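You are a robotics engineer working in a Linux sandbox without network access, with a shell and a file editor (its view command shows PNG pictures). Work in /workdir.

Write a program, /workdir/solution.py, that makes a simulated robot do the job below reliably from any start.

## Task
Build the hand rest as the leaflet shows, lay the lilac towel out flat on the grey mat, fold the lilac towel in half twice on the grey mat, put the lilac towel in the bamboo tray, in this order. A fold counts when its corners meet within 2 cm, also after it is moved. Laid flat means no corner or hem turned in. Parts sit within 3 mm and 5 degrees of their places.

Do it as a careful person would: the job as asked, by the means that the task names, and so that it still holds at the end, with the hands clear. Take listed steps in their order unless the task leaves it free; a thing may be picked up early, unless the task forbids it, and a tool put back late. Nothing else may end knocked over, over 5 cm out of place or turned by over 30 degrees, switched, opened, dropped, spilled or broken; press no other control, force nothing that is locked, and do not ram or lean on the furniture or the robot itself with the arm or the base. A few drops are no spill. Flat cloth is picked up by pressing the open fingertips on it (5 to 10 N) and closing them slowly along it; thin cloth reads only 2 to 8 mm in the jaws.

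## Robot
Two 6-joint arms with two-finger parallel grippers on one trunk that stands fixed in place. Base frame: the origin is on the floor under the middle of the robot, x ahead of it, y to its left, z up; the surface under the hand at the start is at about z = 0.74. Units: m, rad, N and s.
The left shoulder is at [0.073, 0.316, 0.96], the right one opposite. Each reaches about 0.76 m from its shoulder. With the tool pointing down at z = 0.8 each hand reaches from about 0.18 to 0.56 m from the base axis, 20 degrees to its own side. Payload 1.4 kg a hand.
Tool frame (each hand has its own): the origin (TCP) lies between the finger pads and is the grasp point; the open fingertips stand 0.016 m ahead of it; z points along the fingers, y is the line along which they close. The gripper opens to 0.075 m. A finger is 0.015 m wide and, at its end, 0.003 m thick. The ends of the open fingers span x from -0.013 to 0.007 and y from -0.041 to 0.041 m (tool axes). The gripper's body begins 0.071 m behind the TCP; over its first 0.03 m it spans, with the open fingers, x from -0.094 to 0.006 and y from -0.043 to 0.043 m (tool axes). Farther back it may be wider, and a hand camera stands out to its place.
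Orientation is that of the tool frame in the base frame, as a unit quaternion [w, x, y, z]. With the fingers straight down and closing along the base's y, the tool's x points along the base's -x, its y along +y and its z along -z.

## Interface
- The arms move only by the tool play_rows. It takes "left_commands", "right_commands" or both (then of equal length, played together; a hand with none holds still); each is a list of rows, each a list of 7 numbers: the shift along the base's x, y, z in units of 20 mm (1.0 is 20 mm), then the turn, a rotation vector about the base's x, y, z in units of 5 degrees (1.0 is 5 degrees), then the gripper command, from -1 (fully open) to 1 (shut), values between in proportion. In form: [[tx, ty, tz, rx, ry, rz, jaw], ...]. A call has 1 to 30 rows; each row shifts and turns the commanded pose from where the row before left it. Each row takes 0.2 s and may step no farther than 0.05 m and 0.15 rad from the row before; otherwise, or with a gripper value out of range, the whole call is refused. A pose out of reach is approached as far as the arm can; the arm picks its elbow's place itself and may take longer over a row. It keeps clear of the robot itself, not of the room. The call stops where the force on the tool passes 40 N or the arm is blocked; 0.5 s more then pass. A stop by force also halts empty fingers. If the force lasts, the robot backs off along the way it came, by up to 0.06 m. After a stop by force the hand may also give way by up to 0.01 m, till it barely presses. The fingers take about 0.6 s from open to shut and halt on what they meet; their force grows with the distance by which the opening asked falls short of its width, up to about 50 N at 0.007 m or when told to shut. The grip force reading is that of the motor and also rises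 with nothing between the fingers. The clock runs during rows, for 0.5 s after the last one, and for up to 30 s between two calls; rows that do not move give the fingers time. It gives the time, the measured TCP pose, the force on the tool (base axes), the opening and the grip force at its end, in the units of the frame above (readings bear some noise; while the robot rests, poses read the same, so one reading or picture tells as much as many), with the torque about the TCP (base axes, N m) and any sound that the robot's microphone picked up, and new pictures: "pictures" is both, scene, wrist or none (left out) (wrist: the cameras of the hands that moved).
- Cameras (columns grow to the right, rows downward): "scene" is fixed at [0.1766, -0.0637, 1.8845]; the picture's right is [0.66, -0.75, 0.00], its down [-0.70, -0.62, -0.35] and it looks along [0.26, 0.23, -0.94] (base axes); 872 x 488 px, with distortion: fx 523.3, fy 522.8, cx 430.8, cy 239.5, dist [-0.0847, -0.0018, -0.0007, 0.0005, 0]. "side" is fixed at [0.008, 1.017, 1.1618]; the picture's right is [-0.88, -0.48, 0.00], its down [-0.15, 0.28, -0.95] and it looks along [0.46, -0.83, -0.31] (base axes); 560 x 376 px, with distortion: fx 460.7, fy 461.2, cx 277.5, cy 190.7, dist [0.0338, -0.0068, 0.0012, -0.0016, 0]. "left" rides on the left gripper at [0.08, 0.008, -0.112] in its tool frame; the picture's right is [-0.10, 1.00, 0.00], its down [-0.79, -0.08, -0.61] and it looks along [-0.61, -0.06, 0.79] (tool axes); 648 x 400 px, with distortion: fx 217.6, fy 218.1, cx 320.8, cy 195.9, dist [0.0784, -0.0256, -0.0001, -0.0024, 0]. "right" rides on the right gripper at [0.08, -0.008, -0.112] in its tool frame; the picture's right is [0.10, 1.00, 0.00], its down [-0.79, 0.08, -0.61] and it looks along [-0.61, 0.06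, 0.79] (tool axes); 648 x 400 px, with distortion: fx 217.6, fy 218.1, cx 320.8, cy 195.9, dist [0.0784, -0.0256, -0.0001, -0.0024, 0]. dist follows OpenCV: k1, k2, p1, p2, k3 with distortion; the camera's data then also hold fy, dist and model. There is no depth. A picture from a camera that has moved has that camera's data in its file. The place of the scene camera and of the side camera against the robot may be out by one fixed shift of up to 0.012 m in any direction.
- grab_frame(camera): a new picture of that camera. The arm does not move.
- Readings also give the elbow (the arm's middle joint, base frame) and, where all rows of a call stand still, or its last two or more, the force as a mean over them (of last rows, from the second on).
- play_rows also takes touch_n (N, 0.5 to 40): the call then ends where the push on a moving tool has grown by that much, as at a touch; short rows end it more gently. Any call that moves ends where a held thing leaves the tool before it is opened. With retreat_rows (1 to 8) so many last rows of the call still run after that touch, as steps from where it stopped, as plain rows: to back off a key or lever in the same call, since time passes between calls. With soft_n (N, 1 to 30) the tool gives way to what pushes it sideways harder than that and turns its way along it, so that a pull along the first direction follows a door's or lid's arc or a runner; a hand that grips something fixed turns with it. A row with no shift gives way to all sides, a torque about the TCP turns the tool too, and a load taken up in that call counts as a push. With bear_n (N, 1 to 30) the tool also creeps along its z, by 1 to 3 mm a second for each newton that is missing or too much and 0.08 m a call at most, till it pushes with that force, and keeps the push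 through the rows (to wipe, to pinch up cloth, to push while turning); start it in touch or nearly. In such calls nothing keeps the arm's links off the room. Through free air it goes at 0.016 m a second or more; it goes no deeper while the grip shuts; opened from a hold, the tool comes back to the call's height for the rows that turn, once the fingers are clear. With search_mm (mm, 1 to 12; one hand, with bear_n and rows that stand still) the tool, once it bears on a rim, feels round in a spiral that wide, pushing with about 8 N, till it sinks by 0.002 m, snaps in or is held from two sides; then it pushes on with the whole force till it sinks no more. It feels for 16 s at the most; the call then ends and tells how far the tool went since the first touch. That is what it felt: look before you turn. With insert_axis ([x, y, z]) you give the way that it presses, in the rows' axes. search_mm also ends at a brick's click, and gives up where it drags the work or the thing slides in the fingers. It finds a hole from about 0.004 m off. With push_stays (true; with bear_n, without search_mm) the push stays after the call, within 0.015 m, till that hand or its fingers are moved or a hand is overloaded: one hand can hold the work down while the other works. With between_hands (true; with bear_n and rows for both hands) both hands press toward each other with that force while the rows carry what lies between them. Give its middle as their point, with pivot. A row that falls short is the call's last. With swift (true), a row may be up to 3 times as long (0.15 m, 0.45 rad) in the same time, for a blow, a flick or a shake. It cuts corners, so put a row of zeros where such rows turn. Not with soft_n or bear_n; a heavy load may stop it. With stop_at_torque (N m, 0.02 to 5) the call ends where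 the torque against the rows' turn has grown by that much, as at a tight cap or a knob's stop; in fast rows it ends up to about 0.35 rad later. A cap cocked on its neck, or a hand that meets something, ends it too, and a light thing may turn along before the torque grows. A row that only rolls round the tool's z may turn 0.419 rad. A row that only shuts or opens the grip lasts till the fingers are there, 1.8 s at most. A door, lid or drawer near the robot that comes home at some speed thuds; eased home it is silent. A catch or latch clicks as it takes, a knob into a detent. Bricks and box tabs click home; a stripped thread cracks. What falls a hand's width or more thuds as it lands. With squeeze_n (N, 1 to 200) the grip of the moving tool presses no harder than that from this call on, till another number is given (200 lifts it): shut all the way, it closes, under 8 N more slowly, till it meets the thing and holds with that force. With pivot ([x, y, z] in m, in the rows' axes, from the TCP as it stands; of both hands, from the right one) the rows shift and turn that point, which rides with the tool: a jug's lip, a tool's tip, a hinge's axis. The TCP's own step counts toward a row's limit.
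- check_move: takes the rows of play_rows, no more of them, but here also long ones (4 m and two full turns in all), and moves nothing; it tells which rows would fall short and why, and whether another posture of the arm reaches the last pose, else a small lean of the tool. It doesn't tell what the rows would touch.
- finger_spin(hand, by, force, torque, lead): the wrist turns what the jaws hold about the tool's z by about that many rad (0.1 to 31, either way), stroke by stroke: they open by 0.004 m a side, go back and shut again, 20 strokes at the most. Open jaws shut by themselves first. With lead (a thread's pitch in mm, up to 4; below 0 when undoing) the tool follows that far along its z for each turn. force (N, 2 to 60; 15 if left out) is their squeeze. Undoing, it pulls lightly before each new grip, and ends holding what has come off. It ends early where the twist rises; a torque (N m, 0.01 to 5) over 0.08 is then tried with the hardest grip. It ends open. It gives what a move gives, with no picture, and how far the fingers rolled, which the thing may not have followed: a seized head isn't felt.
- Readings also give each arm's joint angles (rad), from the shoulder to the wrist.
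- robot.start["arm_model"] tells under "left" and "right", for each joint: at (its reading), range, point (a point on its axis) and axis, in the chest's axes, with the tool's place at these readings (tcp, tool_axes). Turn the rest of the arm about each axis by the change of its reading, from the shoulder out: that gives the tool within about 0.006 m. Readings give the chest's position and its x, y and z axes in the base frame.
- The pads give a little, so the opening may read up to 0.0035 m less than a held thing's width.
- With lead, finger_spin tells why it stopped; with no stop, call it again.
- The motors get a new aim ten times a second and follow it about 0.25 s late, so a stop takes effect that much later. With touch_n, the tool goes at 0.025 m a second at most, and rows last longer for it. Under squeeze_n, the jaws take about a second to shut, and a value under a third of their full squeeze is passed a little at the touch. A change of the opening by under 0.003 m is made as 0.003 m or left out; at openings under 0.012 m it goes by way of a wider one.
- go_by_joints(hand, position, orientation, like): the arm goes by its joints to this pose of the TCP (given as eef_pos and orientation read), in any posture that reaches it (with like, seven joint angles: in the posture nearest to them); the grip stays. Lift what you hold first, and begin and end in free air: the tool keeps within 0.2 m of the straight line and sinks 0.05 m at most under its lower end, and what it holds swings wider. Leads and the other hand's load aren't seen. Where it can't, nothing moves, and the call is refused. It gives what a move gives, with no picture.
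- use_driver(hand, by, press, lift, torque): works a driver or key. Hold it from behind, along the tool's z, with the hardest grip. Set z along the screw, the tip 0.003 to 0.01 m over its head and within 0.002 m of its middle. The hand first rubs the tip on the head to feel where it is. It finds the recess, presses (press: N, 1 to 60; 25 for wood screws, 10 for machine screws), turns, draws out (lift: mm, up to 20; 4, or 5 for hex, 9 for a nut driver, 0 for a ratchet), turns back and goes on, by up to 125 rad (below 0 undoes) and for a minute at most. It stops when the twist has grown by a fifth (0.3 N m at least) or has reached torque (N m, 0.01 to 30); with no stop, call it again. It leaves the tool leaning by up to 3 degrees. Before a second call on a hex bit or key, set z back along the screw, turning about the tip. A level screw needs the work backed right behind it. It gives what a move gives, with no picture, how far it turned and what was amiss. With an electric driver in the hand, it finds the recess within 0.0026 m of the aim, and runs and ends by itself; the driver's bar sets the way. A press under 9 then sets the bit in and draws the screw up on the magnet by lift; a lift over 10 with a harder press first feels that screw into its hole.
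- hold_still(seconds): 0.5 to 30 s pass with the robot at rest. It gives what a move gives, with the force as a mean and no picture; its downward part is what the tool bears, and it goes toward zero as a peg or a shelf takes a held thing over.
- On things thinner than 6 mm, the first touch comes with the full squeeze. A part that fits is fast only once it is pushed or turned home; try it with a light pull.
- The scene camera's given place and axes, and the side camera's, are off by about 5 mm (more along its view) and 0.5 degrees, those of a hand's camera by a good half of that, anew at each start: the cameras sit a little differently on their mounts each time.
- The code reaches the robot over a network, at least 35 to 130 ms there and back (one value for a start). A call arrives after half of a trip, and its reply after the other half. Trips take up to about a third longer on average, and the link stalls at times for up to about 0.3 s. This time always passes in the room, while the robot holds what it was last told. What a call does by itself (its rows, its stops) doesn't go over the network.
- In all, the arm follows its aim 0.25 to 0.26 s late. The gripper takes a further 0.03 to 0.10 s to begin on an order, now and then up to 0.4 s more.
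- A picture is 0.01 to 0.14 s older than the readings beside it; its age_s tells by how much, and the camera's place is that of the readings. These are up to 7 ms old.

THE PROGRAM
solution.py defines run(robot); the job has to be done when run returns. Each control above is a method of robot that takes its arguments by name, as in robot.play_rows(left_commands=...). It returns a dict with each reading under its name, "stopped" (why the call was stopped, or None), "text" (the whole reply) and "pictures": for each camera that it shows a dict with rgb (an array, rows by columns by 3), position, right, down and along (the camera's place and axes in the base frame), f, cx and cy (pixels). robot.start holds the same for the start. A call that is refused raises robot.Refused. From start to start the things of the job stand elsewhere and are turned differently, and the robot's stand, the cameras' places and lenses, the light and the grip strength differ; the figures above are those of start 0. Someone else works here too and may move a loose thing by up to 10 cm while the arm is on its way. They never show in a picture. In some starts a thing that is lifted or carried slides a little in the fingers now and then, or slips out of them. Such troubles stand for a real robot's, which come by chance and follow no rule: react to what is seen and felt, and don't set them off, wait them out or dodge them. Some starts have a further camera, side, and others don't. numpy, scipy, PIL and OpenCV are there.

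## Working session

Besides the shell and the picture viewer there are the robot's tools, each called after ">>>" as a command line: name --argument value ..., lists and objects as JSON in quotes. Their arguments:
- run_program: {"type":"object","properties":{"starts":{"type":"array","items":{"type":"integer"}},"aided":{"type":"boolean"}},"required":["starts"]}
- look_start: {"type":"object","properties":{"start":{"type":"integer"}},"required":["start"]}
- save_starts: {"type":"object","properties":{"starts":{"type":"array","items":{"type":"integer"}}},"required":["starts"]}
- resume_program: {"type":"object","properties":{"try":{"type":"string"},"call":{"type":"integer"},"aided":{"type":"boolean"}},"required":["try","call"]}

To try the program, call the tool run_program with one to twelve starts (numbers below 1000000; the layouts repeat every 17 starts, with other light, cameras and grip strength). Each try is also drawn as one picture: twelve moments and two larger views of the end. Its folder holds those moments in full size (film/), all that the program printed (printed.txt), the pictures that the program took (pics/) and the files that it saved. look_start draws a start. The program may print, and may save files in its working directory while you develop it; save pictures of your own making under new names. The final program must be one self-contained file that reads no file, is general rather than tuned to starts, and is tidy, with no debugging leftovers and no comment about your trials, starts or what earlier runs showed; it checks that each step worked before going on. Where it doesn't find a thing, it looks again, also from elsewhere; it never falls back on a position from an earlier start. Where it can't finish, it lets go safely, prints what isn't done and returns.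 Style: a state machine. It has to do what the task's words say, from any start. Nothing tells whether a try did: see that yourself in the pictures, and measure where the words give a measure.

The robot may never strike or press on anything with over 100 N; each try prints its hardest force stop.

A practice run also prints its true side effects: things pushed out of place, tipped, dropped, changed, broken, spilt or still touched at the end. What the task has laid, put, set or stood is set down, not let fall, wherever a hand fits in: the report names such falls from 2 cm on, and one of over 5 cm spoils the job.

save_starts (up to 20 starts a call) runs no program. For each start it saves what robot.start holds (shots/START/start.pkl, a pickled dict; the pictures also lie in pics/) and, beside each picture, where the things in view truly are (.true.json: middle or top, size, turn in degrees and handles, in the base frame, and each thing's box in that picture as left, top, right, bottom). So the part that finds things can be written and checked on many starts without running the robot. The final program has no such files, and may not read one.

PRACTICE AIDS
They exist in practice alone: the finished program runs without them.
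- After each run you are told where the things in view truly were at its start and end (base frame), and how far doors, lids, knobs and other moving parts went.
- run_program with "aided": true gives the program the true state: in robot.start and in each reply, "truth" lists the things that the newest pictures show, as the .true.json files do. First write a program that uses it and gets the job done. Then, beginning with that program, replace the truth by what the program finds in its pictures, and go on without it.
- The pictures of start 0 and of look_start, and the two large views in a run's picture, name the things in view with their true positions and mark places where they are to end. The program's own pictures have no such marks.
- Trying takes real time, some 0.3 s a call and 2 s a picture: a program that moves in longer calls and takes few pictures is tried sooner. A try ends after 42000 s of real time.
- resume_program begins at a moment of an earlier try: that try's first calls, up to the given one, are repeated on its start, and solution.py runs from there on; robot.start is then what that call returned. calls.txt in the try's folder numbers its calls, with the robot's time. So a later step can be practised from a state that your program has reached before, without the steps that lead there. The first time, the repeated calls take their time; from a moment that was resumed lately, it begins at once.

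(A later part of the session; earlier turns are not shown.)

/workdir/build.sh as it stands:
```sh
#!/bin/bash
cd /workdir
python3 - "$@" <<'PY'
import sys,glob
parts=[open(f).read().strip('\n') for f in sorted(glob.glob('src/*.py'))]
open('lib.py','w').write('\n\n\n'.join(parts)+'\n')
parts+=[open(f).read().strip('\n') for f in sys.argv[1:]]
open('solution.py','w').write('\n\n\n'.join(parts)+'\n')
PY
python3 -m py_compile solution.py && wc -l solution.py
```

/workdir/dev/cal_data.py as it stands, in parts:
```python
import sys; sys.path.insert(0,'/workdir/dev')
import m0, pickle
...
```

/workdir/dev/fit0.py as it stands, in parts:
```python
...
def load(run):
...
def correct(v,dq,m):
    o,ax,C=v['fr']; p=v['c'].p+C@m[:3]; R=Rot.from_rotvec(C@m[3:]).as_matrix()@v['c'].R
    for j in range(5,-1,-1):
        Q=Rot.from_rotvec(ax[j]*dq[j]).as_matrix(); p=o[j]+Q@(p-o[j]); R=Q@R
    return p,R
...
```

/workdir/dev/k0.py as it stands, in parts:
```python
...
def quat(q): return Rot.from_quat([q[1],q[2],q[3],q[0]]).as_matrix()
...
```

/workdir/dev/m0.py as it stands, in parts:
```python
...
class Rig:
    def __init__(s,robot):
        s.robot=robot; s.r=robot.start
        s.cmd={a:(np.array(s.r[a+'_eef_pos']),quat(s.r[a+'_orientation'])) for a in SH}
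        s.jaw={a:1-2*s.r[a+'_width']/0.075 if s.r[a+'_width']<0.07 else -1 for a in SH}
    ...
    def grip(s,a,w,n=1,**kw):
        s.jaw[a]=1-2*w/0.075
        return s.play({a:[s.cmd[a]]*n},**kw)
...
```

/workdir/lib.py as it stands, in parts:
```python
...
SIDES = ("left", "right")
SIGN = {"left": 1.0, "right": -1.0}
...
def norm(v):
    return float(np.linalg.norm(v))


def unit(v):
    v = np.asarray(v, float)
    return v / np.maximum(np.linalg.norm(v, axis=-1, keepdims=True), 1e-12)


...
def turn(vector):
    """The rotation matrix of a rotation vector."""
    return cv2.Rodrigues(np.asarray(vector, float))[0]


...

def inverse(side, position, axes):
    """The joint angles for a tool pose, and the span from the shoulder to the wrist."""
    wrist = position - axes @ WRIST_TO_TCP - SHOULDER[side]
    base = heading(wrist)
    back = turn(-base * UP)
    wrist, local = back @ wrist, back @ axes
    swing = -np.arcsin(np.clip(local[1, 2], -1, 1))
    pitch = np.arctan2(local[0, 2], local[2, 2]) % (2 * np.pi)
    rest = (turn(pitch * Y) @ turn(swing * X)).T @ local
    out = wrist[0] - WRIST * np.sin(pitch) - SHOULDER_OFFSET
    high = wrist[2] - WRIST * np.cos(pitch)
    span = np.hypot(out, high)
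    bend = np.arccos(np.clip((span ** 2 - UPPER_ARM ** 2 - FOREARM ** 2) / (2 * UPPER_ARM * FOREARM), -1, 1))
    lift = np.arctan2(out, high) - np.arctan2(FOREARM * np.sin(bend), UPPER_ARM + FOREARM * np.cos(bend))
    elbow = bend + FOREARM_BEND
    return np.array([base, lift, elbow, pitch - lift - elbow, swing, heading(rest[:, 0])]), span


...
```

View /workdir/my/a.png

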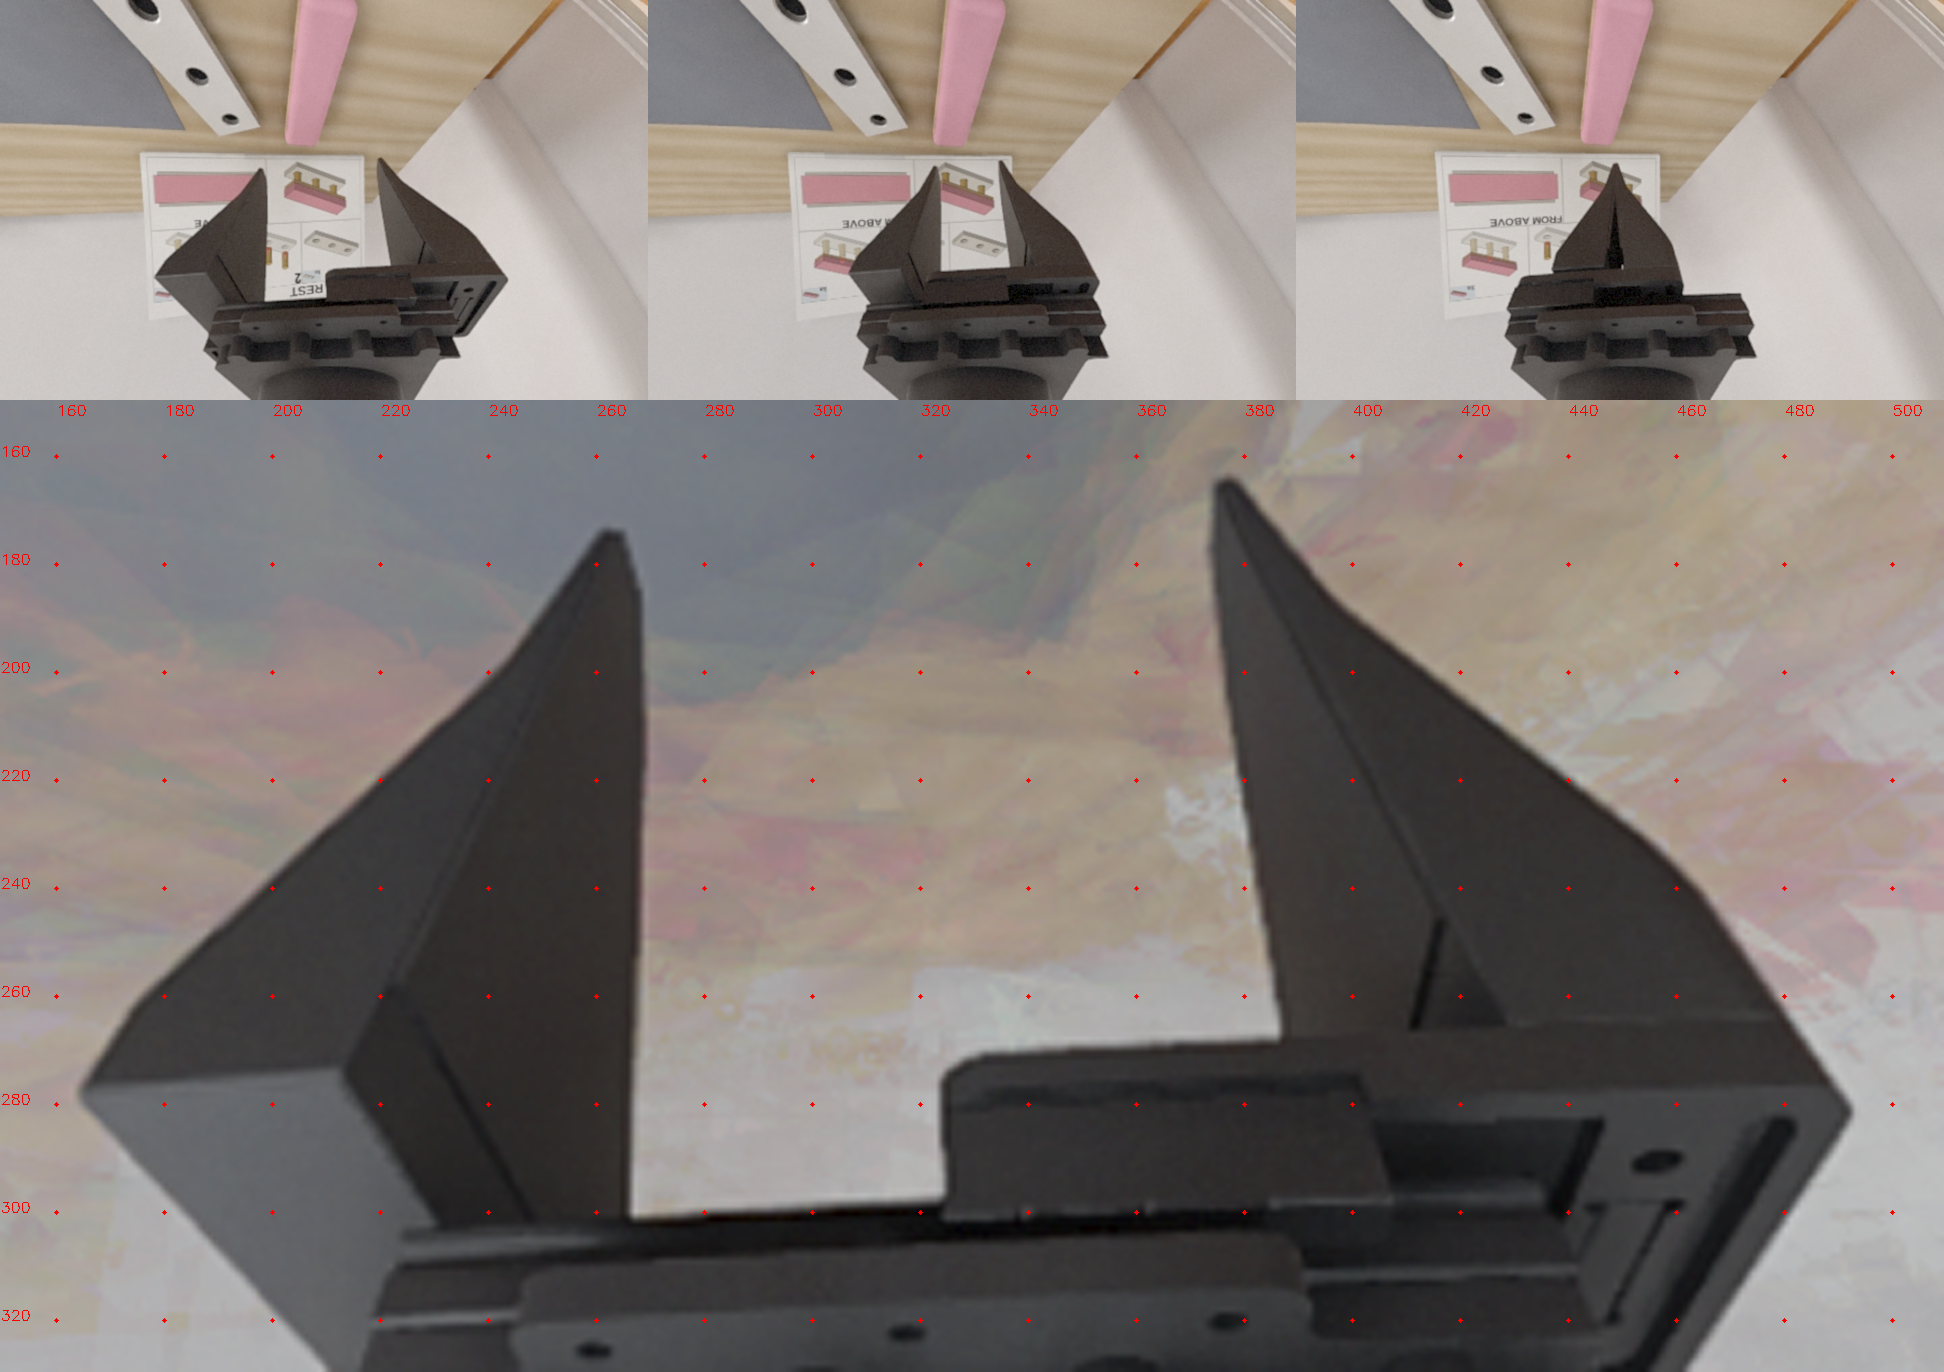

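```bash
cd /workdir; cat > src/20_camera.py <<'EOF'
# ---------------------------------------------------------------------------------------------
# Pictures
# ---------------------------------------------------------------------------------------------

class View:
    """A picture with the place, axes and lens of the camera that took it."""

    def __init__(self, image, position, axes, lens, hidden=None):
        self.image, self.position, self.axes, self.lens = image, position, axes, lens
        self.hidden = np.zeros(image.shape[:2], bool) if hidden is None else hidden

    @classmethod
    def of(cls, picture):
        left, _, right = np.linalg.svd(np.array([picture["right"], picture["down"], picture["along"]], float).T)
        matrix = np.array([[picture["f"], 0, picture["cx"]], [0, picture.get("fy", picture["f"]), picture["cy"]],
                           [0, 0, 1]], float)
        lens = matrix, np.array(picture.get("dist", np.zeros(5)), float)
        return cls(np.asarray(picture["rgb"], np.float32), np.array(picture["position"], float), left @ right, lens)

    def standing(self, position, axes):
        return View(self.image, position, axes, self.lens, self.hidden)

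    def nudged(self, change):
        """The same picture from a pose shifted and turned in the camera's own axes."""
        return self.standing(self.position + self.axes @ change[:3], self.axes @ turn(change[3:6]))

    def pixels(self, points):
        local = (np.asarray(points, float) - self.position) @ self.axes
        depth = np.maximum(local[..., 2], 1e-3)
        x, y = local[..., 0] / depth, local[..., 1] / depth
        matrix, (k1, k2, p1, p2, k3) = self.lens
        r2 = np.minimum(x * x + y * y, 3.0)
        gain = 1 + r2 * (k1 + r2 * (k2 + r2 * k3))
        u = x * gain + 2 * p1 * x * y + p2 * (r2 + 2 * np.minimum(x * x, 3.0))
        v = y * gain + 2 * p2 * x * y + p1 * (r2 + 2 * np.minimum(y * y, 3.0))
        return np.stack([u * matrix[0, 0] + matrix[0, 2], v * matrix[1, 1] + matrix[1, 2]], -1)

    def rays(self, pixels):
        flat = cv2.undistortPointsIter(np.asarray(pixels, float).reshape(-1, 1, 2), *self.lens, None, None,
                                       (3, 30, 1e-6)).reshape(-1, 2)
        return unit(np.c_[flat, np.ones(len(flat))] @ self.axes.T)

    def on_level(self, pixels, z):
        rays = self.rays(pixels)
        return self.position + rays * ((z - self.position[2]) / np.minimum(rays[:, 2], -1e-3))[:, None]

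    def shows(self, pixels, border=2):
        """Which of the pixels lie in the picture and not behind the robot."""
        height, width = self.hidden.shape
        u, v = pixels[..., 0], pixels[..., 1]
        inside = (u >= border) & (u <= width - 1 - border) & (v >= border) & (v <= height - 1 - border)
        return inside & ~self.hidden[np.clip(v, 0, height - 1).astype(int), np.clip(u, 0, width - 1).astype(int)]


def sample(image, pixels):
    """The image's values at these (column, row) places."""
    if image.ndim == 3:
        return np.stack([sample(image[..., c], pixels) for c in range(image.shape[2])], -1)
    return ndimage.map_coordinates(image, [pixels[..., 1], pixels[..., 0]], order=1, mode="nearest")


def blur(image, sigma):
    return cv2.GaussianBlur(np.asarray(image, np.float32), (0, 0), sigma)


def disc(radius):
    size = 2 * int(round(radius)) + 1
    return cv2.getStructuringElement(cv2.MORPH_ELLIPSE, (size, size))


def grown(mask, radius):
    """The mask widened, or for a negative radius narrowed, by so many cells."""
    change = cv2.dilate if radius > 0 else cv2.erode
    return change(mask.astype(np.uint8), disc(abs(radius))) > 0


def outline_in(view, points, outward, along):
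    """The pixels of an outline's points and its outward normals there."""
    pixels = view.pixels(points)
    tangent = unit(view.pixels(points + 1e-4 * along) - pixels)
    normals = np.stack([tangent[..., 1], -tangent[..., 0]], -1)
    out = view.pixels(points + 1e-4 * outward) - pixels
    return pixels, normals * np.where((normals * out).sum(-1) < 0, -1.0, 1.0)[..., None]


def steepest_rise(signal, pixels, normals, reach):
    """Where along each normal the signal rises most steeply, and by how much a pixel."""
    steps = np.arange(-reach - 1.5, reach + 1.6, 0.5)
    profile = sample(signal, pixels[:, None] + normals[:, None] * steps[:, None])
    slope = (profile[:, 4:] - profile[:, :-4]) / 2
    best = 1 + np.argmax(slope[:, 1:-1], 1)
    before, peak, after = (slope[np.arange(len(slope)), best + k] for k in (-1, 0, 1))
    is_peak = (peak >= before) & (peak >= after)
    shift = steps[best + 2] + 0.25 * np.clip((before - after) / np.minimum(before - 2 * peak + after, -1e-9), -1, 1)
    return pixels + normals * shift[:, None], np.where(is_peak, peak, 0.0)


def fit_outlines(outlines, guess, spread, reaches, least_rise):
    """Fits parameters so that a model's outlines fall on rising edges.

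    outlines(parameters) lists (view, signal, points, outward, along) for each part of the outline.
    Gives the parameters and the share of the visible outline that lies on an edge."""
    guess, spread = np.asarray(guess, float), np.asarray(spread, float)
    change, share = np.zeros(len(guess)), 0.0
    for reach in reaches:
        found, shown = [], 0
        for view, signal, points, outward, along in outlines(guess + change * spread):
            pixels, normals = outline_in(view, points, outward, along)
            edges, rise = steepest_rise(signal, pixels, normals, reach)
            seen = view.shows(pixels)
            shown += seen.sum()
            keep = seen & view.shows(edges) & (rise > least_rise)
            found.append((keep, edges[keep], normals[keep]))

        def misses(x):
            return np.concatenate([((part[0].pixels(part[2][keep]) - edges) * normals).sum(1)
                                   for part, (keep, edges, normals) in zip(outlines(guess + x * spread), found)])

        scale = max(0.4, reach / 5)
        change = least_squares(lambda x: np.r_[softened(misses(x), scale), 0.7 * x], change, max_nfev=12).x
        share = np.sum(np.abs(misses(change)) < 1.2) / max(shown, 20)
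    return guess + change * spread, share


def softened(misses, scale):
    """Residuals whose squares grow slowly beyond the scale, so that strays weigh little."""
    return np.sign(misses) * scale * np.sqrt(np.log1p((misses / scale) ** 2))
EOF
./build.sh; cat > dev/grip_fit.py <<'EOF'
import sys; sys.path[:0]=['/workdir','/workdir/dev']
from lib import *
import pickle,glob,k0
np.set_printoptions(precision=1,suppress=True,linewidth=200)
cams=[]
for f in sorted(glob.glob('runs/00[34]_start*/data.pkl')):
    D=pickle.load(open(f,'rb'))
    for a in SIDES:
        L=[d for d in D if d[0]==a]
        v=View.of(L[0][2]); ps=[];Rs=[]
        for d in L:
            w=View.of(d[2]); R=k0.quat(d[1][a+'_orientation']); ps.append(R.T@(w.position-d[1][a+'_eef_pos'])); Rs.append(R.T@w.axes)
        v=v.standing(np.mean(ps,0),Rotation.from_matrix(Rs).mean().as_matrix())
        g=np.percentile([d[2]['rgb'].mean(2) for d in L],75,axis=0)
        imgs=[(0.0749,blur(np.log(g+10),0.7))]+[(d[1][a+'_width'],blur(np.log(d[2]['rgb'].mean(2)+10),0.7)) for d in D if d[0]==a+'_jaw' and 0.02<d[1][a+'_width']<0.06]
        cams.append((f,a,v,imgs))
print(cams[0][2].position*1000,cams[0][2].axes*1000,cams[1][2].position*1000,cams[1][2].axes*1000)
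ref=[c for c in cams if '003_start7' in c[0] and c[1]=='left'][0][2]
# clockwise on screen; (pixel, tool x)
S=[(-1,(207,324),-0.035,(169,282),0.006),(-1,(180,257),0.006,(241,202),0.006),(-1,(246,196),0.006,(258,177),0.006),(-1,(268,195),-0.015,(266,296),-0.08),
 (0,(272,301),0.0,(318,298),0.0),(1,(325,295),0.006,(324,278),0.006),(1,(337,271),0.006,(382,268),0.006),(1,(386,262),-0.06,(375,185),-0.015),(1,(382,168),0.006,(395,185),0.006),(1,(401,190),0.006,(454,232),0.006),(1,(466,245),0.006,(489,275),0.006),(1,(490,287),0.006,(463,324),-0.025)]
def lift(uv,x):
    r=ref.rays([uv])[0]; return ref.position+r*(x-ref.position[0])/r[0]
E=np.array([[lift(s[1],s[2]),lift(s[3],s[4])] for s in S]); mv=np.array([s[0] for s in S])
t=np.linspace(0,1,10)[None,:,None]
def model(E,a,w):
    E=E+mv[:,None,None]*(w-0.0749)/2*Y
    P=(E[:,:1]*(1-t)+E[:,1:]*t).reshape(-1,3); T=np.repeat(unit(E[:,1]-E[:,0]),10,0)
    O=np.cross(T,P-ref.position); m=np.array([1,SIGN[a],1])
    return P*m,unit(O)*m,T*m
SP=np.array([.003,.003,.006,.005,.005,.005])
M=np.zeros((len(cams),6))
E0=E.copy()
for it in range(5):
    sh=[]
    for i,(f,a,v,imgs) in enumerate(cams):
        M[i],s=fit_outlines(lambda x:[(v.nudged(x),imgs[0][1],*model(E,a,0.0749))],np.zeros(6),SP,(24,16,8,4,2),0.03); sh.append(s)
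    print('share',np.array(sh)*100)
    obs=[]
    for i,(f,a,v,imgs) in enumerate(cams):
        for w,sig in imgs:
            px,n=outline_in(v.nudged(M[i]),*model(E,a,w)); e,r=steepest_rise(sig,px,n,3)
            k=r>0.03
            if w<0.07: k&=np.repeat([0,1,1,1,0,0,0,1,1,1,1,0],10)>0
            obs.append((i,a,v,w,k,e,n))
    def F(x):
        EE=E0+x[:72].reshape(E.shape)*0.01; MM=x[72:].reshape(-1,6)*SP
        out=[softened((((v.nudged(MM[i]).pixels(model(EE,a,w)[0])-e)*n).sum(1))[k],0.5) for i,a,v,w,k,e,n in obs]
        pads=np.r_[EE[3,:,1]+0.03745,EE[7,:,1]-0.03745]*5000
        # lines may not slide along themselves
        sl=((EE-E0)*unit(E0[:,1]-E0[:,0])[:,None]).sum(-1).ravel()*500
        return np.concatenate(out+[x[:72]*0.5,x[72:]*0.7,pads,sl])
    x=least_squares(F,np.r_[((E-E0)/0.01).ravel(),(M/SP).ravel()],max_nfev=6).x
    E=E0+x[:72].reshape(E.shape)*0.01; M=x[72:].reshape(-1,6)*SP
    print(np.median(np.abs(F(x))))
print(np.c_[E.reshape(-1,6)*1000]); print('mean',M.mean(0)*1000,'std',M.std(0)*1000)
for c,m in zip(cams,M): print(c[0][5:16],c[1],m*1000)
pickle.dump((E,{(c[0],c[1]):m for c,m in zip(cams,M)}),open('my/grip.pkl','wb'))
EOF
time python3 dev/grip_fit.py
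```

```text
287 solution.py
[  79.5    7.7 -111.5] [[ -96.1 -787.3 -609. ]
 [ 995.4  -75.6  -59.4]
 [   0.7 -611.9  790.9]] [  80.    -8.4 -111.3] [[  98.3 -787.3 -608.7]
 [ 995.2   77.8   60. ]
 [   0.2 -611.6  791.1]]
share [94.2 85.  95.  91.7 96.7 95.8 96.7 85.  91.7 90.  89.2 84.2 94.2 90.8 95.  88.3 95.8 91.7 96.7 88.3 97.5 88.3 97.5 90.  93.3 90.  92.5 90.  97.5 91.7]
0.11088475131834227
share [94.2 94.2 93.3 94.2 94.2 93.3 93.3 93.3 94.2 95.8 94.2 94.2 95.  94.2 95.  94.2 94.2 94.2 95.  94.2 94.2 94.2 94.2 94.2 95.  94.2 94.2 93.3 95.  93.3]
0.10249549804670668
share [95.8 96.7 95.8 95.8 95.8 96.7 96.7 95.8 95.8 95.8 95.8 96.7 95.8 95.8 96.7 95.8 95.8 95.8 96.7 96.7 95.8 95.8 95.8 96.7 95.8 96.7 96.7 96.7 95.8 95.8]
0.09441765508663746
share [95.8 96.7 95.8 95.8 95.8 96.7 96.7 95.8 95.8 95.8 95.8 96.7 95.8 95.8 95.8 95.8 95.8 95.8 97.5 96.7 95.8 95.8 95.8 96.7 95.8 95.8 96.7 96.7 95.8 95.8]
0.09396494335714752
share [96.7 96.7 95.8 95.8 95.8 96.7 96.7 95.8 95.8 95.8 95.8 96.7 95.8 95.8 95.8 95.8 95.8 95.8 97.5 96.7 95.8 95.8 95.8 96.7 95.8 95.8 96.7 96.7 95.8 95.8]
0.0929124855757883
[[-35.  -61.9 -62.1   6.4 -62.4 -61.8]
 [  6.4 -60.1 -51.    6.2 -45.5 -15.3]
 [  6.  -44.3 -10.6   5.9 -40.8   9.2]
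 [-10.5 -37.6   9.4 -58.4 -37.5 -60.5]
 [ -1.8 -17.8 -70.3  -1.8  -0.5 -70.3]
 [  2.9   2.4 -72.2  -0.6   1.9 -65.8]
 [  6.1   7.3 -64.    6.1  24.1 -63.9]
 [-42.8  37.6 -37.8 -10.7  37.5  13.2]
 [  5.8  40.7   7.7   5.7  44.2 -11.2]
 [  5.8  45.7 -15.8   5.6  58.8 -46.7]
 [  3.8  61.5 -54.1   3.5  61.7 -67. ]
 [  6.3  61.9 -68.9 -24.8  62.4 -68.6]]
mean [ 0.4  0.1  0.6 -0.   1.4 -0.2] std [1.9 1.7 4.  3.3 2.6 2.9]
003_start12 left [ 0.2  1.4 -4.5 -3.8 -2.2  2.9]
003_start12 right [ 2.6 -3.6  7.6  3.3 -1.4 -2.2]
003_start4/ left [-1.9 -0.6 -1.2 -0.2  1.6  3.2]
003_start4/ right [ 1.4 -1.1 -2.7 -1.4  1.1 -0.6]
003_start7/ left [ 0.1  0.2 -2.7  2.8 -0.2 -1.8]
003_start7/ right [ 0.5  3.2 -1.   1.9  1.2  2.7]
004_start0/ left [ 0.5  2.5  3.5 -4.8  1.2  0. ]
004_start0/ right [ 3.3  2.5  4.7 -6.7  5.2 -4.3]
004_start1/ left [-3.3 -1.  -1.8  1.1 -0.7  0.8]
004_start1/ right [ 3.2  2.  -2.3 -1.1 -1.9  4.6]
004_start10 left [-2.7 -0.   6.5 -4.8 -3.6 -5.6]
004_start10 right [ 1.8  3.7  3.4  3.5  6.4 -3.8]
004_start11 left [-1.4 -1.4  4.6 -3.7  2.4 -2.9]
004_start11 right [ 0.5 -0.4 -6.1 -1.3  4.7  3.6]
004_start15 left [-1.8 -1.5  2.8  6.7 -0.  -1.2]
004_start15 right [-1.1  2.8 -5.1  6.6  4.8  0.9]
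004_start16 left [ 1.2  0.9  2.5  2.   4.1 -4.8]
004_start16 right [ 1.8  0.  -1.2  0.4 -4.  -0.9]
004_start2/ left [ 3.1  0.8 -0.9 -0.8  4.1  2.6]
004_start2/ right [ 0.1  0.6 -1.1 -3.2  1.1  1.3]
004_start3/ left [ 2.5 -1.9  2.7  0.5  1.3  1.8]
004_start3/ right [-0.8 -1.2  9.3  1.3  2.4  0.4]
004_start5/ left [-0.8  1.5 -0.3 -2.3  0.9 -3.3]
004_start5/ right [ 1.5 -0.7 -5.9 -0.8  3.5 -2.2]
004_start6/ left [-2.2 -1.4  2.4 -1.2  3.  -0.2]
004_start6/ right [-1.4  0.2 -0.9  4.1  1.   1. ]
004_start8/ left [-0.8 -0.4  4.8  2.2  4.7  4. ]
004_start8/ right [ 2.4 -0.5 -4.9  1.2 -0.  -1. ]
004_start9/ left [ 3.2 -2.3  3.4 -4.5  0.7  4.5]
004_start9/ right [-0.2 -1.6  3.7  2.7 -0.3 -4.5]
real	0m46.029s
user	0m49.063s
sys	0m0.330s
```

```bash
cd /workdir; cat > dev/fit1.py <<'EOF'
import sys; sys.path[:0]=['/workdir','/workdir/dev']
import fit0, pickle, glob, numpy as np
from fit0 import *
import lib
E,M=pickle.load(open('my/grip.pkl','rb'))
sets=[]
for run in ('runs/003_start12','runs/003_start4','runs/003_start7'):
    mat,out=load(run)
    for a in out:
        m=M[(run+'/data.pkl',a)]
        for v in out[a]:
            c=v['c']; c.p=c.p+c.R@m[:3]; c.R=c.R@lib.turn(m[3:])
        sets.append((run,a,mat,out[a]))
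def res2(p,R,d,mat,gr):
    C=mat+np.array([[1,1,0],[-1,1,0],[-1,-1,0],[1,-1,0]])*[.2+gr[0],.19+gr[1],0]-p
    N=np.cross(C,np.roll(C,-1,0)); N/=np.linalg.norm(N,axis=1)[:,None]
    return ((d@R.T)@N.T).max(1)*217
for run,a,mat,V in sets:
    sg=[np.sign(V[i]['q']-V[i-1]['q'])*(i>0) for i in range(len(V))]
    for mode in (1,2,3):
        def F(x):
            return np.concatenate([lib.softened(res2(*correct(v,np.radians(x[:6]+x[6:12]*v['g']+(mode>1)*x[12:18]*sg[i]*[1,0,0,0,1,1]+(mode>2)*x[20:26]*np.tanh(v['g']/0.05)),np.zeros(6)),v['d'],mat,x[18:20]/1000),sc) for i,v in enumerate(V)]+[x[:6]/2,x[6:12]/[1,.1,.1,1,1,1],x[12:]/1])
        x=np.zeros(26)
        for sc in (8,2,0.7): x=least_squares(F,x,max_nfev=8).x
        print(run[-7:],a[0],mode,np.median(np.abs(F(x))).round(2),'dq',x[:6],'sag',x[7:11],'bl',x[[12,16,17]],'grow',x[18:20],x[23:25])
EOF
time python3 dev/fit1.py
```

```text
start12 l 1 0.52 dq [ 0.89 -1.21  3.57 -0.07  0.61  3.49] sag [ 0.04 -0.49  1.54  1.17] bl [-0.  0.  0.] grow [1.99 3.5 ] [0. 0.]
start12 l 2 0.45 dq [ 1.   -1.19  3.1  -0.18  0.72  3.75] sag [ 0.04 -0.39  1.5   1.99] bl [-0.16  0.   -0.12] grow [1.3 2.9] [0. 0.]
start12 l 3 0.37 dq [ 0.89 -0.63  1.41  0.04  0.58  3.75] sag [ 0.03 -0.2   0.15 -0.67] bl [-0.11  0.05 -0.11] grow [1.67 2.52] [0.34 0.33]
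start12 r 1 0.52 dq [-1.12  2.8  -3.88  3.24 -0.3  -1.85] sag [-0.11  0.42  0.84 -0.56] bl [-0.  0.  0.] grow [1.68 1.73] [0. 0.]
start12 r 2 0.52 dq [-1.17  3.   -3.97  3.56 -0.36 -1.84] sag [-0.12  0.36  0.82 -0.74] bl [-0.06 -0.14  0.09] grow [1.78 2.04] [0. 0.]
start12 r 3 0.5 dq [-1.21  2.31 -3.18  3.35 -0.42 -1.91] sag [-0.12  0.43  0.55  1.71] bl [-0.1  -0.13  0.17] grow [1.67 1.55] [ 0.1  -0.34]
_start4 l 1 0.44 dq [ 0.19 -4.76  2.81 -5.01  1.49 -0.99] sag [0.24 0.2  0.22 2.01] bl [0. 0. 0.] grow [-2.49 -1.06] [0. 0.]
_start4 l 2 0.39 dq [ 0.11 -4.6   2.33 -5.14  1.39 -1.04] sag [0.23 0.31 0.06 0.99] bl [-0.01 -0.14 -0.15] grow [-2.98 -1.57] [0. 0.]
_start4 l 3 0.39 dq [ 0.07 -3.63  2.18 -5.03  1.35 -1.07] sag [ 0.23  0.2  -0.17  1.45] bl [-0.   -0.14 -0.15] grow [-2.83 -1.56] [ 0.12 -0.06]
_start4 r 1 0.42 dq [-0.6  -1.63  1.13 -1.66 -1.41 -0.71] sag [0.1  0.08 0.9  1.26] bl [ 0.  0. -0.] grow [-0.9  -0.41] [0. 0.]
_start4 r 2 0.36 dq [-0.58 -1.36  0.8  -1.7  -1.38 -0.72] sag [0.08 0.14 0.81 0.62] bl [-0.09 -0.07  0.22] grow [-1.22 -0.75] [0. 0.]
_start4 r 3 0.36 dq [-0.55 -1.21  0.87 -1.77 -1.34 -0.69] sag [ 0.09  0.11  0.7  -0.28] bl [-0.08 -0.07  0.22] grow [-1.15 -0.62] [0.07 0.13]
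_start7 l 1 0.42 dq [ 0.32 -0.4   0.22  1.23 -0.14  1.77] sag [ 0.02 -0.01  0.62  2.28] bl [-0.  0. -0.] grow [2.32 2.44] [0. 0.]
_start7 l 2 0.39 dq [ 0.46 -0.69  0.35  0.99  0.01  1.92] sag [0.03 0.03 0.54 1.41] bl [-0.08 -0.15 -0.15] grow [1.81 2.68] [0. 0.]
_start7 l 3 0.33 dq [ 0.41 -0.05  0.03  1.23  0.    2.02] sag [ 0.   -0.01  0.12 -0.42] bl [-0.07 -0.12 -0.12] grow [1.83 2.2 ] [0.21 0.19]
_start7 r 1 0.38 dq [-0.18  0.93 -0.79  2.17  1.18 -1.66] sag [-0.03 -0.05  0.94  1.2 ] bl [-0.  0.  0.] grow [2.07 2.42] [0. 0.]
_start7 r 2 0.34 dq [-0.18  1.81 -1.66  2.35  1.16 -1.65] sag [-0.07  0.01  0.9   0.87] bl [-0.07 -0.12  0.02] grow [0.73 1.05] [0. 0.]
_start7 r 3 0.31 dq [-0.18  1.31 -1.31  2.21  1.16 -1.69] sag [-0.06  0.04  0.54 -0.21] bl [-0.07 -0.14  0.  ] grow [0.71 0.97] [0.11 0.13]
real	0m33.564s
user	1m1.916s
sys	0m0.309s
```

```bash
cd /workdir; cat >> dev/fit1.py <<'EOF'
EOF
python3 - <<'EOF'
s=open('/workdir/dev/fit1.py').read()
s=s[:s.index('for run,a,mat,V in sets:')]
s+='''
np.set_printoptions(precision=1)
for run,a,mat,V in sets:
    sg=[np.sign(V[i]['q']-V[i-1]['q'])*(i>0) for i in range(len(V))]
    x=np.zeros(32)
    for mode in ('none','grow','dz','xyz','foc','mount'):
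        def dd(v,x):
            d=v['d']*[1,1,1+(mode=='foc')*x[23]/100]; return d/np.linalg.norm(d,axis=1)[:,None]
        def F(x):
            return np.concatenate([lib.softened(res2(*correct(v,np.radians(x[:6]+x[6:12]*v['g']+x[12:18]*sg[i]*[1,0,0,0,1,1]+x[24:30]*np.tanh(v['g']/0.05)*[0,0,0,1,1,0]),np.r_[x[20:23]/1000*(mode=='mount'),0,0,0]),dd(v,x),mat+x[20:23]/1000*np.array({'dz':[0,0,1],'xyz':[1,1,1]}.get(mode,[0,0,0])),x[18:20]/1000*(mode=='grow')),sc) for i,v in enumerate(V)]+[x[:6]/2,x[6:12]/[1,.1,.1,1,1,1],x[12:]/[*[1]*6,*[10]*6,*[1]*8]])
        x[18:24]=0
        for sc in ((8,2,0.7) if mode=='none' else (0.7,)): x=least_squares(F,x,max_nfev=10).x
        print(run[-7:],a[0],mode,(F(x)**2).sum().round(),'dq',x[:6],'sag',x[7:11]*10,'extra',x[18:24])
'''
open('/workdir/dev/fit1.py','w').write(s)
EOF
time python3 dev/fit1.py
```

```text
start12 l none 2016.0 dq [0.7 0.5 0.2 0.4 0.4 3.7] sag [ -0.1  -0.9   1.7 -25.3] extra [-0.  0. -0.  0. -0.  0.]
start12 l grow 1575.0 dq [ 0.9 -0.8  1.8  0.1  0.6  3.7] sag [ 0.2 -1.9  0.8 -7.8] extra [1.8 2.5 0.  0.  0.  0. ]
start12 l dz 2010.0 dq [0.7 0.9 0.  0.1 0.5 3.7] sag [ -0.3  -0.4   1.4 -22.1] extra [-0.   0.   0.  -0.  -2.5  0. ]
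start12 l xyz 937.0 dq [ 0.1 -5.1  4.7 -0.5  0.6  3.1] sag [ 2.2 -1.4  1.2 -0.5] extra [  0.    0.  -15.1   0.2   4.2   0. ]
start12 l foc 1995.0 dq [0.7 0.2 0.2 0.4 0.4 3.7] sag [ -0.1  -0.5   2.1 -22.4] extra [ 0.  -0.  -0.   0.  -0.   0.4]
start12 l mount 1941.0 dq [ 0.7  1.2 -0.1 -0.1  0.5  3.8] sag [ -0.4   0.2  -1.4 -22.8] extra [ 0.  -0.  -0.8  0.1 -4.4 -0. ]
start12 r none 1879.0 dq [-1.2  4.2 -4.6  3.7 -0.5 -1.9] sag [-1.7  3.6  8.2 18.7] extra [ 0.  0. -0.  0. -0. -0.]
start12 r grow 1837.0 dq [-1.2  2.7 -3.8  3.3 -0.4 -1.9] sag [-1.1  4.2  5.2 17. ] extra [1.9 1.7 0.  0.  0.  0. ]
start12 r dz 1874.0 dq [-1.2  3.8 -4.5  3.8 -0.5 -1.9] sag [-1.6  3.5  7.6 19.7] extra [ 0.  0. -0. -0.  2. -0.]
start12 r xyz 1075.0 dq [-0.3 -1.7 -0.2  4.  -0.5 -1.4] sag [0.8 1.2 7.9 4.2] extra [  0.   -0.  -16.    0.5   8.8  -0. ]
start12 r foc 1873.0 dq [-1.2  4.5 -4.6  3.8 -0.4 -1.9] sag [-1.8  3.2  7.8 15.9] extra [ 0.   0.   0.   0.   0.  -0.3]
start12 r mount 1830.0 dq [-1.3  4.1 -4.5  3.8 -0.4 -2. ] sag [-1.6  2.9  8.1 15.2] extra [ 0.  -0.   0.9  1.2  0.9  0. ]
_start4 l none 1640.0 dq [ 0.  -5.1  4.  -4.7  1.3 -1. ] sag [ 2.6 -0.5 -0.  19.6] extra [-0.  0.  0.  0. -0.  0.]
_start4 l grow 1428.0 dq [ 0.1 -4.5  2.7 -5.1  1.3 -1.1] sag [ 2.3  2.1 -1.8 13.9] extra [-3.  -1.7  0.  -0.  -0.  -0. ]
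_start4 l dz 1629.0 dq [ 0.1 -5.5  4.  -4.2  1.3 -1. ] sag [ 2.7 -1.2  1.2 19.1] extra [ 0.  -0.  -0.   0.   3.5 -0. ]
_start4 l xyz 1225.0 dq [ 0.3 -3.4  2.1 -4.4  1.2 -1. ] sag [ 1.7 -0.1  2.3 -6.7] extra [ 0.   0.   8.4 -2.4  1.8  0. ]
_start4 l foc 1639.0 dq [ 0.  -5.1  4.  -4.7  1.3 -1. ] sag [ 2.6 -0.5  0.  19.7] extra [ 0.   0.  -0.  -0.   0.   0.1]
_start4 l mount 1594.0 dq [ 0.2 -5.3  4.6 -4.6  1.3 -0.9] sag [ 2.6 -1.8  0.3 17.5] extra [ 0.   0.  -0.4 -1.3  1.2  0. ]
_start4 r none 1193.0 dq [-0.5 -2.1  1.8 -1.9 -1.3 -0.7] sag [1.1 0.6 7.  0.3] extra [-0.  0.  0. -0.  0.  0.]
_start4 r grow 1160.0 dq [-0.5 -1.5  1.  -1.8 -1.3 -0.7] sag [ 0.9  1.1  7.  -3.1] extra [-1.2 -0.7 -0.  -0.   0.   0. ]
_start4 r dz 1190.0 dq [-0.5 -2.4  1.8 -1.7 -1.3 -0.7] sag [ 1.2  0.4  7.1 -0.1] extra [ 0.  -0.  -0.  -0.   1.7  0. ]
_start4 r xyz 1157.0 dq [-0.4 -2.7  2.  -1.7 -1.4 -0.6] sag [1.3 0.3 5.9 0.2] extra [ 0.  -0.  -1.7  1.1  2.   0. ]
_start4 r foc 1182.0 dq [-0.5 -1.8  1.6 -1.8 -1.3 -0.7] sag [ 1.   0.5  6.9 -2.6] extra [ 0.   0.  -0.  -0.  -0.  -0.3]
_start4 r mount 1170.0 dq [-0.5 -1.7  1.3 -1.6 -1.3 -0.7] sag [ 1.   0.6  7.2 -3.3] extra [-0.  -0.   0.9 -0.3 -0.2 -0. ]
_start7 l none 1398.0 dq [ 0.4  1.3 -1.7  1.7 -0.   2. ] sag [ -0.3   0.7  -1.3 -20.2] extra [-0. -0. -0.  0. -0. -0.]
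_start7 l grow 1213.0 dq [ 0.4 -0.  -0.   1.3  0.   2. ] sag [ 0.  -0.1  0.8 -3.4] extra [ 1.9  2.2  0.  -0.  -0.  -0. ]
_start7 l dz 1391.0 dq [ 0.4  1.8 -1.8  1.4 -0.   2. ] sag [ -0.4   1.2  -1.7 -18.4] extra [-0.   0.   0.  -0.  -2.8  0. ]
_start7 l xyz 882.0 dq [-0.4 -1.7  1.1  1.1  0.   1.5] sag [ 0.8  0.2  4.2 16.8] extra [ -0.   -0.  -10.   -2.3   2.1  -0. ]
_start7 l foc 1373.0 dq [ 0.3  0.8 -2.   1.7 -0.1  1.9] sag [ -0.1   2.1  -0.8 -16.4] extra [-0.  -0.   0.   0.   0.   0.7]
_start7 l mount 1151.0 dq [ 0.2  1.3 -1.7  1.4  0.   1.9] sag [ -0.4   1.6  -5.1 -16.5] extra [ 0.   0.  -1.4  1.7 -1.  -0. ]
_start7 r none 1024.0 dq [-0.1  2.1 -2.   2.2  1.2 -1.7] sag [-0.8  0.5  5.4 -3.1] extra [ 0.  0.  0. -0. -0. -0.]
_start7 r grow 987.0 dq [-0.2  1.6 -1.6  2.2  1.2 -1.7] sag [-0.6  0.4  5.3 -2. ] extra [ 0.8  1.  -0.  -0.   0.  -0. ]
_start7 r dz 1008.0 dq [-0.2  2.6 -2.2  2.   1.2 -1.7] sag [-0.9  1.   4.4 -2.6] extra [-0.   0.   0.   0.  -2.9 -0. ]
_start7 r xyz 651.0 dq [ 0.3 -0.7  0.6  2.   1.1 -1.4] sag [ 0.4 -0.4  6.1 -1.2] extra [ 0.   0.  -9.4 -0.6  2.3 -0. ]
_start7 r foc 1023.0 dq [-0.1  2.  -2.   2.2  1.2 -1.7] sag [-0.7  0.6  5.3 -2.7] extra [ 0.   0.   0.  -0.  -0.   0.1]
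_start7 r mount 1016.0 dq [-0.2  2.  -1.8  2.2  1.2 -1.7] sag [-0.7  0.2  6.5  0.2] extra [ 0.   0.  -0.   0.5  0.3  0. ]
real	1m0.655s
user	1m40.877s
sys	0m0.461s
```

```bash
cd /workdir; python3 - <<'EOF'
s=open('/workdir/dev/fit1.py').read()
s=s[:s.index('np.set_printoptions(precision=1)')]
s+='''
np.set_printoptions(precision=1)
for run,a,mat,V in sets:
    sg=[np.sign(V[i]['q']-V[i-1]['q'])*(i>0) for i in range(len(V))]
    x=np.zeros(34)
    for mode in ('xyz','xyz tilt','xyz tilt grow','xyz tilt len'):
        def one(i,v,x):
            p,R=correct(v,np.radians(x[:6]+x[6:12]*v['g']+x[12:18]*sg[i]*[1,0,0,0,1,1]+x[24:30]*np.tanh(v['g']/0.05)*[0,0,0,1,1,0]),np.zeros(6))
            o=v['fr'][0]
            if 'len' in mode: p=p+(o[2]-o[1])*x[32]/264+(o[3]-o[2])*x[33]/252
            T=lib.turn(np.radians([x[30],x[31],0])*('tilt' in mode)); p=SH[a]+T@(p-SH[a])+x[20:23]/1000; R=T@R
            return res2(p,R,v['d'],mat,x[18:20]/1000*('grow' in mode))
        def F(x):
            return np.concatenate([lib.softened(one(i,v,x),sc) for i,v in enumerate(V)]+[x[:6]/2,x[6:12]/[1,.1,.1,1,1,1],x[12:]/[*[1]*6,*[10]*6,*[1]*8,5,5]])
        for sc in ((8,2,0.7) if mode=='xyz' else (0.7,)): x=least_squares(F,x,max_nfev=10).x
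        print(run[-7:],a[0],mode.ljust(13),(F(x)**2).sum().round(),'dq',x[:6],'sag',x[7:11]*10,'grow',x[18:20],'xyz',x[20:23],'tilt',x[30:32]*10,'len',x[32:],'bl',x[[12,16,17,27,28]]*10)
'''
open('/workdir/dev/fit1.py','w').write(s)
EOF
time python3 dev/fit1.py
```

```text
start12 l xyz           937.0 dq [ 0.1 -5.1  4.8 -0.5  0.6  3.1] sag [ 2.2 -1.4  1.3 -0.1] grow [0. 0.] xyz [15.2 -0.1 -4.2] tilt [0. 0.] len [0. 0.] bl [-0.4 -0.9 -0.6  2.9  2.3]
start12 l xyz tilt      478.0 dq [ 0.4  1.5  0.6 -0.2  0.8  3.2] sag [0.1 0.5 4.8 4.6] grow [ 0. -0.] xyz [2.8 0.1 1.7] tilt [ -1.4 -16.9] len [0. 0.] bl [-0.1 -0.3 -1.   1.5  1.8]
start12 l xyz tilt grow 477.0 dq [ 0.4  1.5  0.5 -0.1  0.8  3.2] sag [0.1 0.5 4.8 4.6] grow [-0.1  0. ] xyz [2.9 0.1 1.7] tilt [ -1.6 -16.8] len [0. 0.] bl [-0.1 -0.3 -1.   1.5  1.8]
start12 l xyz tilt len  434.0 dq [0.4 0.5 0.9 0.  0.8 3.2] sag [0.6 0.8 3.9 9.2] grow [-0.  0.] xyz [ 1.7  0.6 -1.5] tilt [ -2.2 -18.1] len [1.5 2.6] bl [ 0.1 -0.1 -0.8  1.5  1.4]
start12 r xyz           1075.0 dq [-0.3 -1.7 -0.2  4.  -0.5 -1.4] sag [0.8 1.2 7.8 4.2] grow [0. 0.] xyz [16.  -0.5 -8.8] tilt [0. 0.] len [0. 0.] bl [ 0.1 -0.8  1.4  0.5  0.3]
start12 r xyz tilt      713.0 dq [-0.2  0.5 -1.1  3.7 -0.9 -1.3] sag [0.2 1.5 6.1 8.5] grow [ 0. -0.] xyz [12.9 -2.3 -4.5] tilt [-2.2 -7.6] len [0. 0.] bl [-0.2 -0.8  0.3  0.8  0.1]
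start12 r xyz tilt grow 659.0 dq [-0.2 -0.4 -0.6  3.6 -0.9 -1.3] sag [ 0.5  1.1  5.5 11.1] grow [1.7 1.4] xyz [11.5 -3.2 -5. ] tilt [-3.1 -7.1] len [0. 0.] bl [-0.3 -0.9  0.5  0.8 -0.1]
start12 r xyz tilt len  678.0 dq [-0.2  0.6 -1.2  3.7 -0.9 -1.3] sag [0.1 0.9 6.6 5.2] grow [0. 0.] xyz [14.2 -1.5 -3.4] tilt [-3.4 -6.3] len [-1.7 -1.9] bl [-0.2 -0.8  0.4  0.8  0.6]
_start4 l xyz           1225.0 dq [ 0.3 -3.4  2.1 -4.4  1.2 -1. ] sag [ 1.7 -0.1  2.2 -6.5] grow [0. 0.] xyz [-8.4  2.4 -1.8] tilt [0. 0.] len [0. 0.] bl [-0.5 -1.4 -1.   1.   1.4]
_start4 l xyz tilt      533.0 dq [ 0.8  0.9 -0.3 -4.3  1.6 -0.9] sag [0.4 0.5 3.3 6.2] grow [-0.  0.] xyz [-18.3   1.1   2.9] tilt [  1.1 -13. ] len [0. 0.] bl [-0.3 -0.8 -0.7  0.7  0.7]
_start4 l xyz tilt grow 518.0 dq [ 0.7  1.  -0.5 -4.4  1.5 -1. ] sag [0.4 1.2 2.7 6.7] grow [-0.7 -0.5] xyz [-17.8   0.9   3.2] tilt [  0.4 -13. ] len [0. 0.] bl [-0.4 -0.8 -0.8  0.7  0.7]
_start4 l xyz tilt len  466.0 dq [ 0.7  0.5 -0.5 -4.3  1.5 -1. ] sag [ 0.7  1.9  0.4 12. ] grow [ 0. -0.] xyz [-20.1   2.5   1.2] tilt [ -0.5 -15.3] len [2.  2.7] bl [-0.4 -1.  -0.5  0.8  0. ]
_start4 r xyz           1157.0 dq [-0.4 -2.6  2.  -1.7 -1.4 -0.6] sag [1.3 0.3 5.9 0.2] grow [0. 0.] xyz [ 1.7 -1.1 -1.9] tilt [0. 0.] len [0. 0.] bl [-0.8 -0.8  1.8  1.   1.4]
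_start4 r xyz tilt      626.0 dq [-0.5  0.8  0.4 -1.2 -1.8 -0.5] sag [ 0.2 -0.5  4.7 10.5] grow [0. 0.] xyz [-4.6 -2.8 -0.1] tilt [ -1.3 -11.8] len [0. 0.] bl [-0.6 -0.4  0.3  1.5  0.5]
_start4 r xyz tilt grow 546.0 dq [-0.4  0.9 -0.2 -0.9 -1.8 -0.5] sag [0.2 0.2 5.3 7.1] grow [-1.  -1.4] xyz [-4.1 -1.6 -2.4] tilt [ -1.1 -13.3] len [0. 0.] bl [-0.6 -0.4  0.1  0.9  0.7]
_start4 r xyz tilt len  591.0 dq [-0.5  1.   0.2 -1.1 -1.8 -0.5] sag [ 0.2 -0.3  5.   9.7] grow [-0. -0.] xyz [-5.6 -3.8 -2. ] tilt [ -0.4 -13.1] len [2.1 0.6] bl [-0.6 -0.4  0.2  1.3  0.4]
_start7 l xyz           882.0 dq [-0.4 -1.6  1.1  1.1  0.   1.5] sag [ 0.8  0.3  4.2 17.3] grow [-0.  0.] xyz [10.   2.3 -2.1] tilt [0. 0.] len [0. 0.] bl [-0.8 -1.1 -0.1  1.7  0.3]
_start7 l xyz tilt      687.0 dq [ 0.  -1.6  1.3  1.2  0.3  1.7] sag [ 0.7 -0.5  5.4  6.9] grow [0. 0.] xyz [ 6.8 -1.7 -2.3] tilt [ 5.2 -2.5] len [0. 0.] bl [-0.5 -1.2 -0.9  0.9  0.9]
_start7 l xyz tilt grow 686.0 dq [ 0.  -1.5  1.4  1.1  0.3  1.7] sag [ 0.6 -0.5  5.5  6.4] grow [0.3 0.2] xyz [ 6.5 -1.5 -2. ] tilt [ 5.4 -2.5] len [0. 0.] bl [-0.5 -1.2 -0.9  0.8  0.9]
_start7 l xyz tilt len  626.0 dq [ 0.1 -1.7  0.7  1.7  0.4  1.7] sag [0.9 0.6 3.3 5.5] grow [-0.  0.] xyz [ 2.8 -0.4 -6.8] tilt [ 3.3 -7. ] len [3.1 3.2] bl [-0.7 -1.2 -0.8  0.8  0.9]
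_start7 r xyz           651.0 dq [ 0.3 -0.7  0.6  2.   1.1 -1.4] sag [ 0.4 -0.4  6.1 -1.2] grow [-0.  0.] xyz [ 9.4  0.6 -2.3] tilt [0. 0.] len [0. 0.] bl [-0.5 -0.4  0.4  1.2  2.6]
_start7 r xyz tilt      552.0 dq [ 0.3 -0.1  0.2  2.   1.  -1.4] sag [ 0.2 -0.1  6.2  2.7] grow [0. 0.] xyz [ 8.   0.8 -1.4] tilt [-1.3 -3.7] len [0. 0.] bl [-0.4 -0.2  0.2  1.   2.3]
_start7 r xyz tilt grow 548.0 dq [ 0.3 -0.2  0.3  2.   1.  -1.4] sag [ 0.3 -0.3  6.6  2.9] grow [0.1 0.3] xyz [ 8.1  0.5 -1.3] tilt [-1.2 -3.2] len [0. 0.] bl [-0.4 -0.2  0.2  0.9  2.3]
_start7 r xyz tilt len  551.0 dq [ 0.3 -0.2  0.2  2.   1.  -1.4] sag [ 0.3 -0.1  6.1  3.1] grow [0. 0.] xyz [ 8.   0.8 -1.4] tilt [-1.3 -3.7] len [-0.2  0.3] bl [-0.4 -0.2  0.2  1.   2.3]
real	0m42.065s
user	1m10.814s
sys	0m0.448s
```

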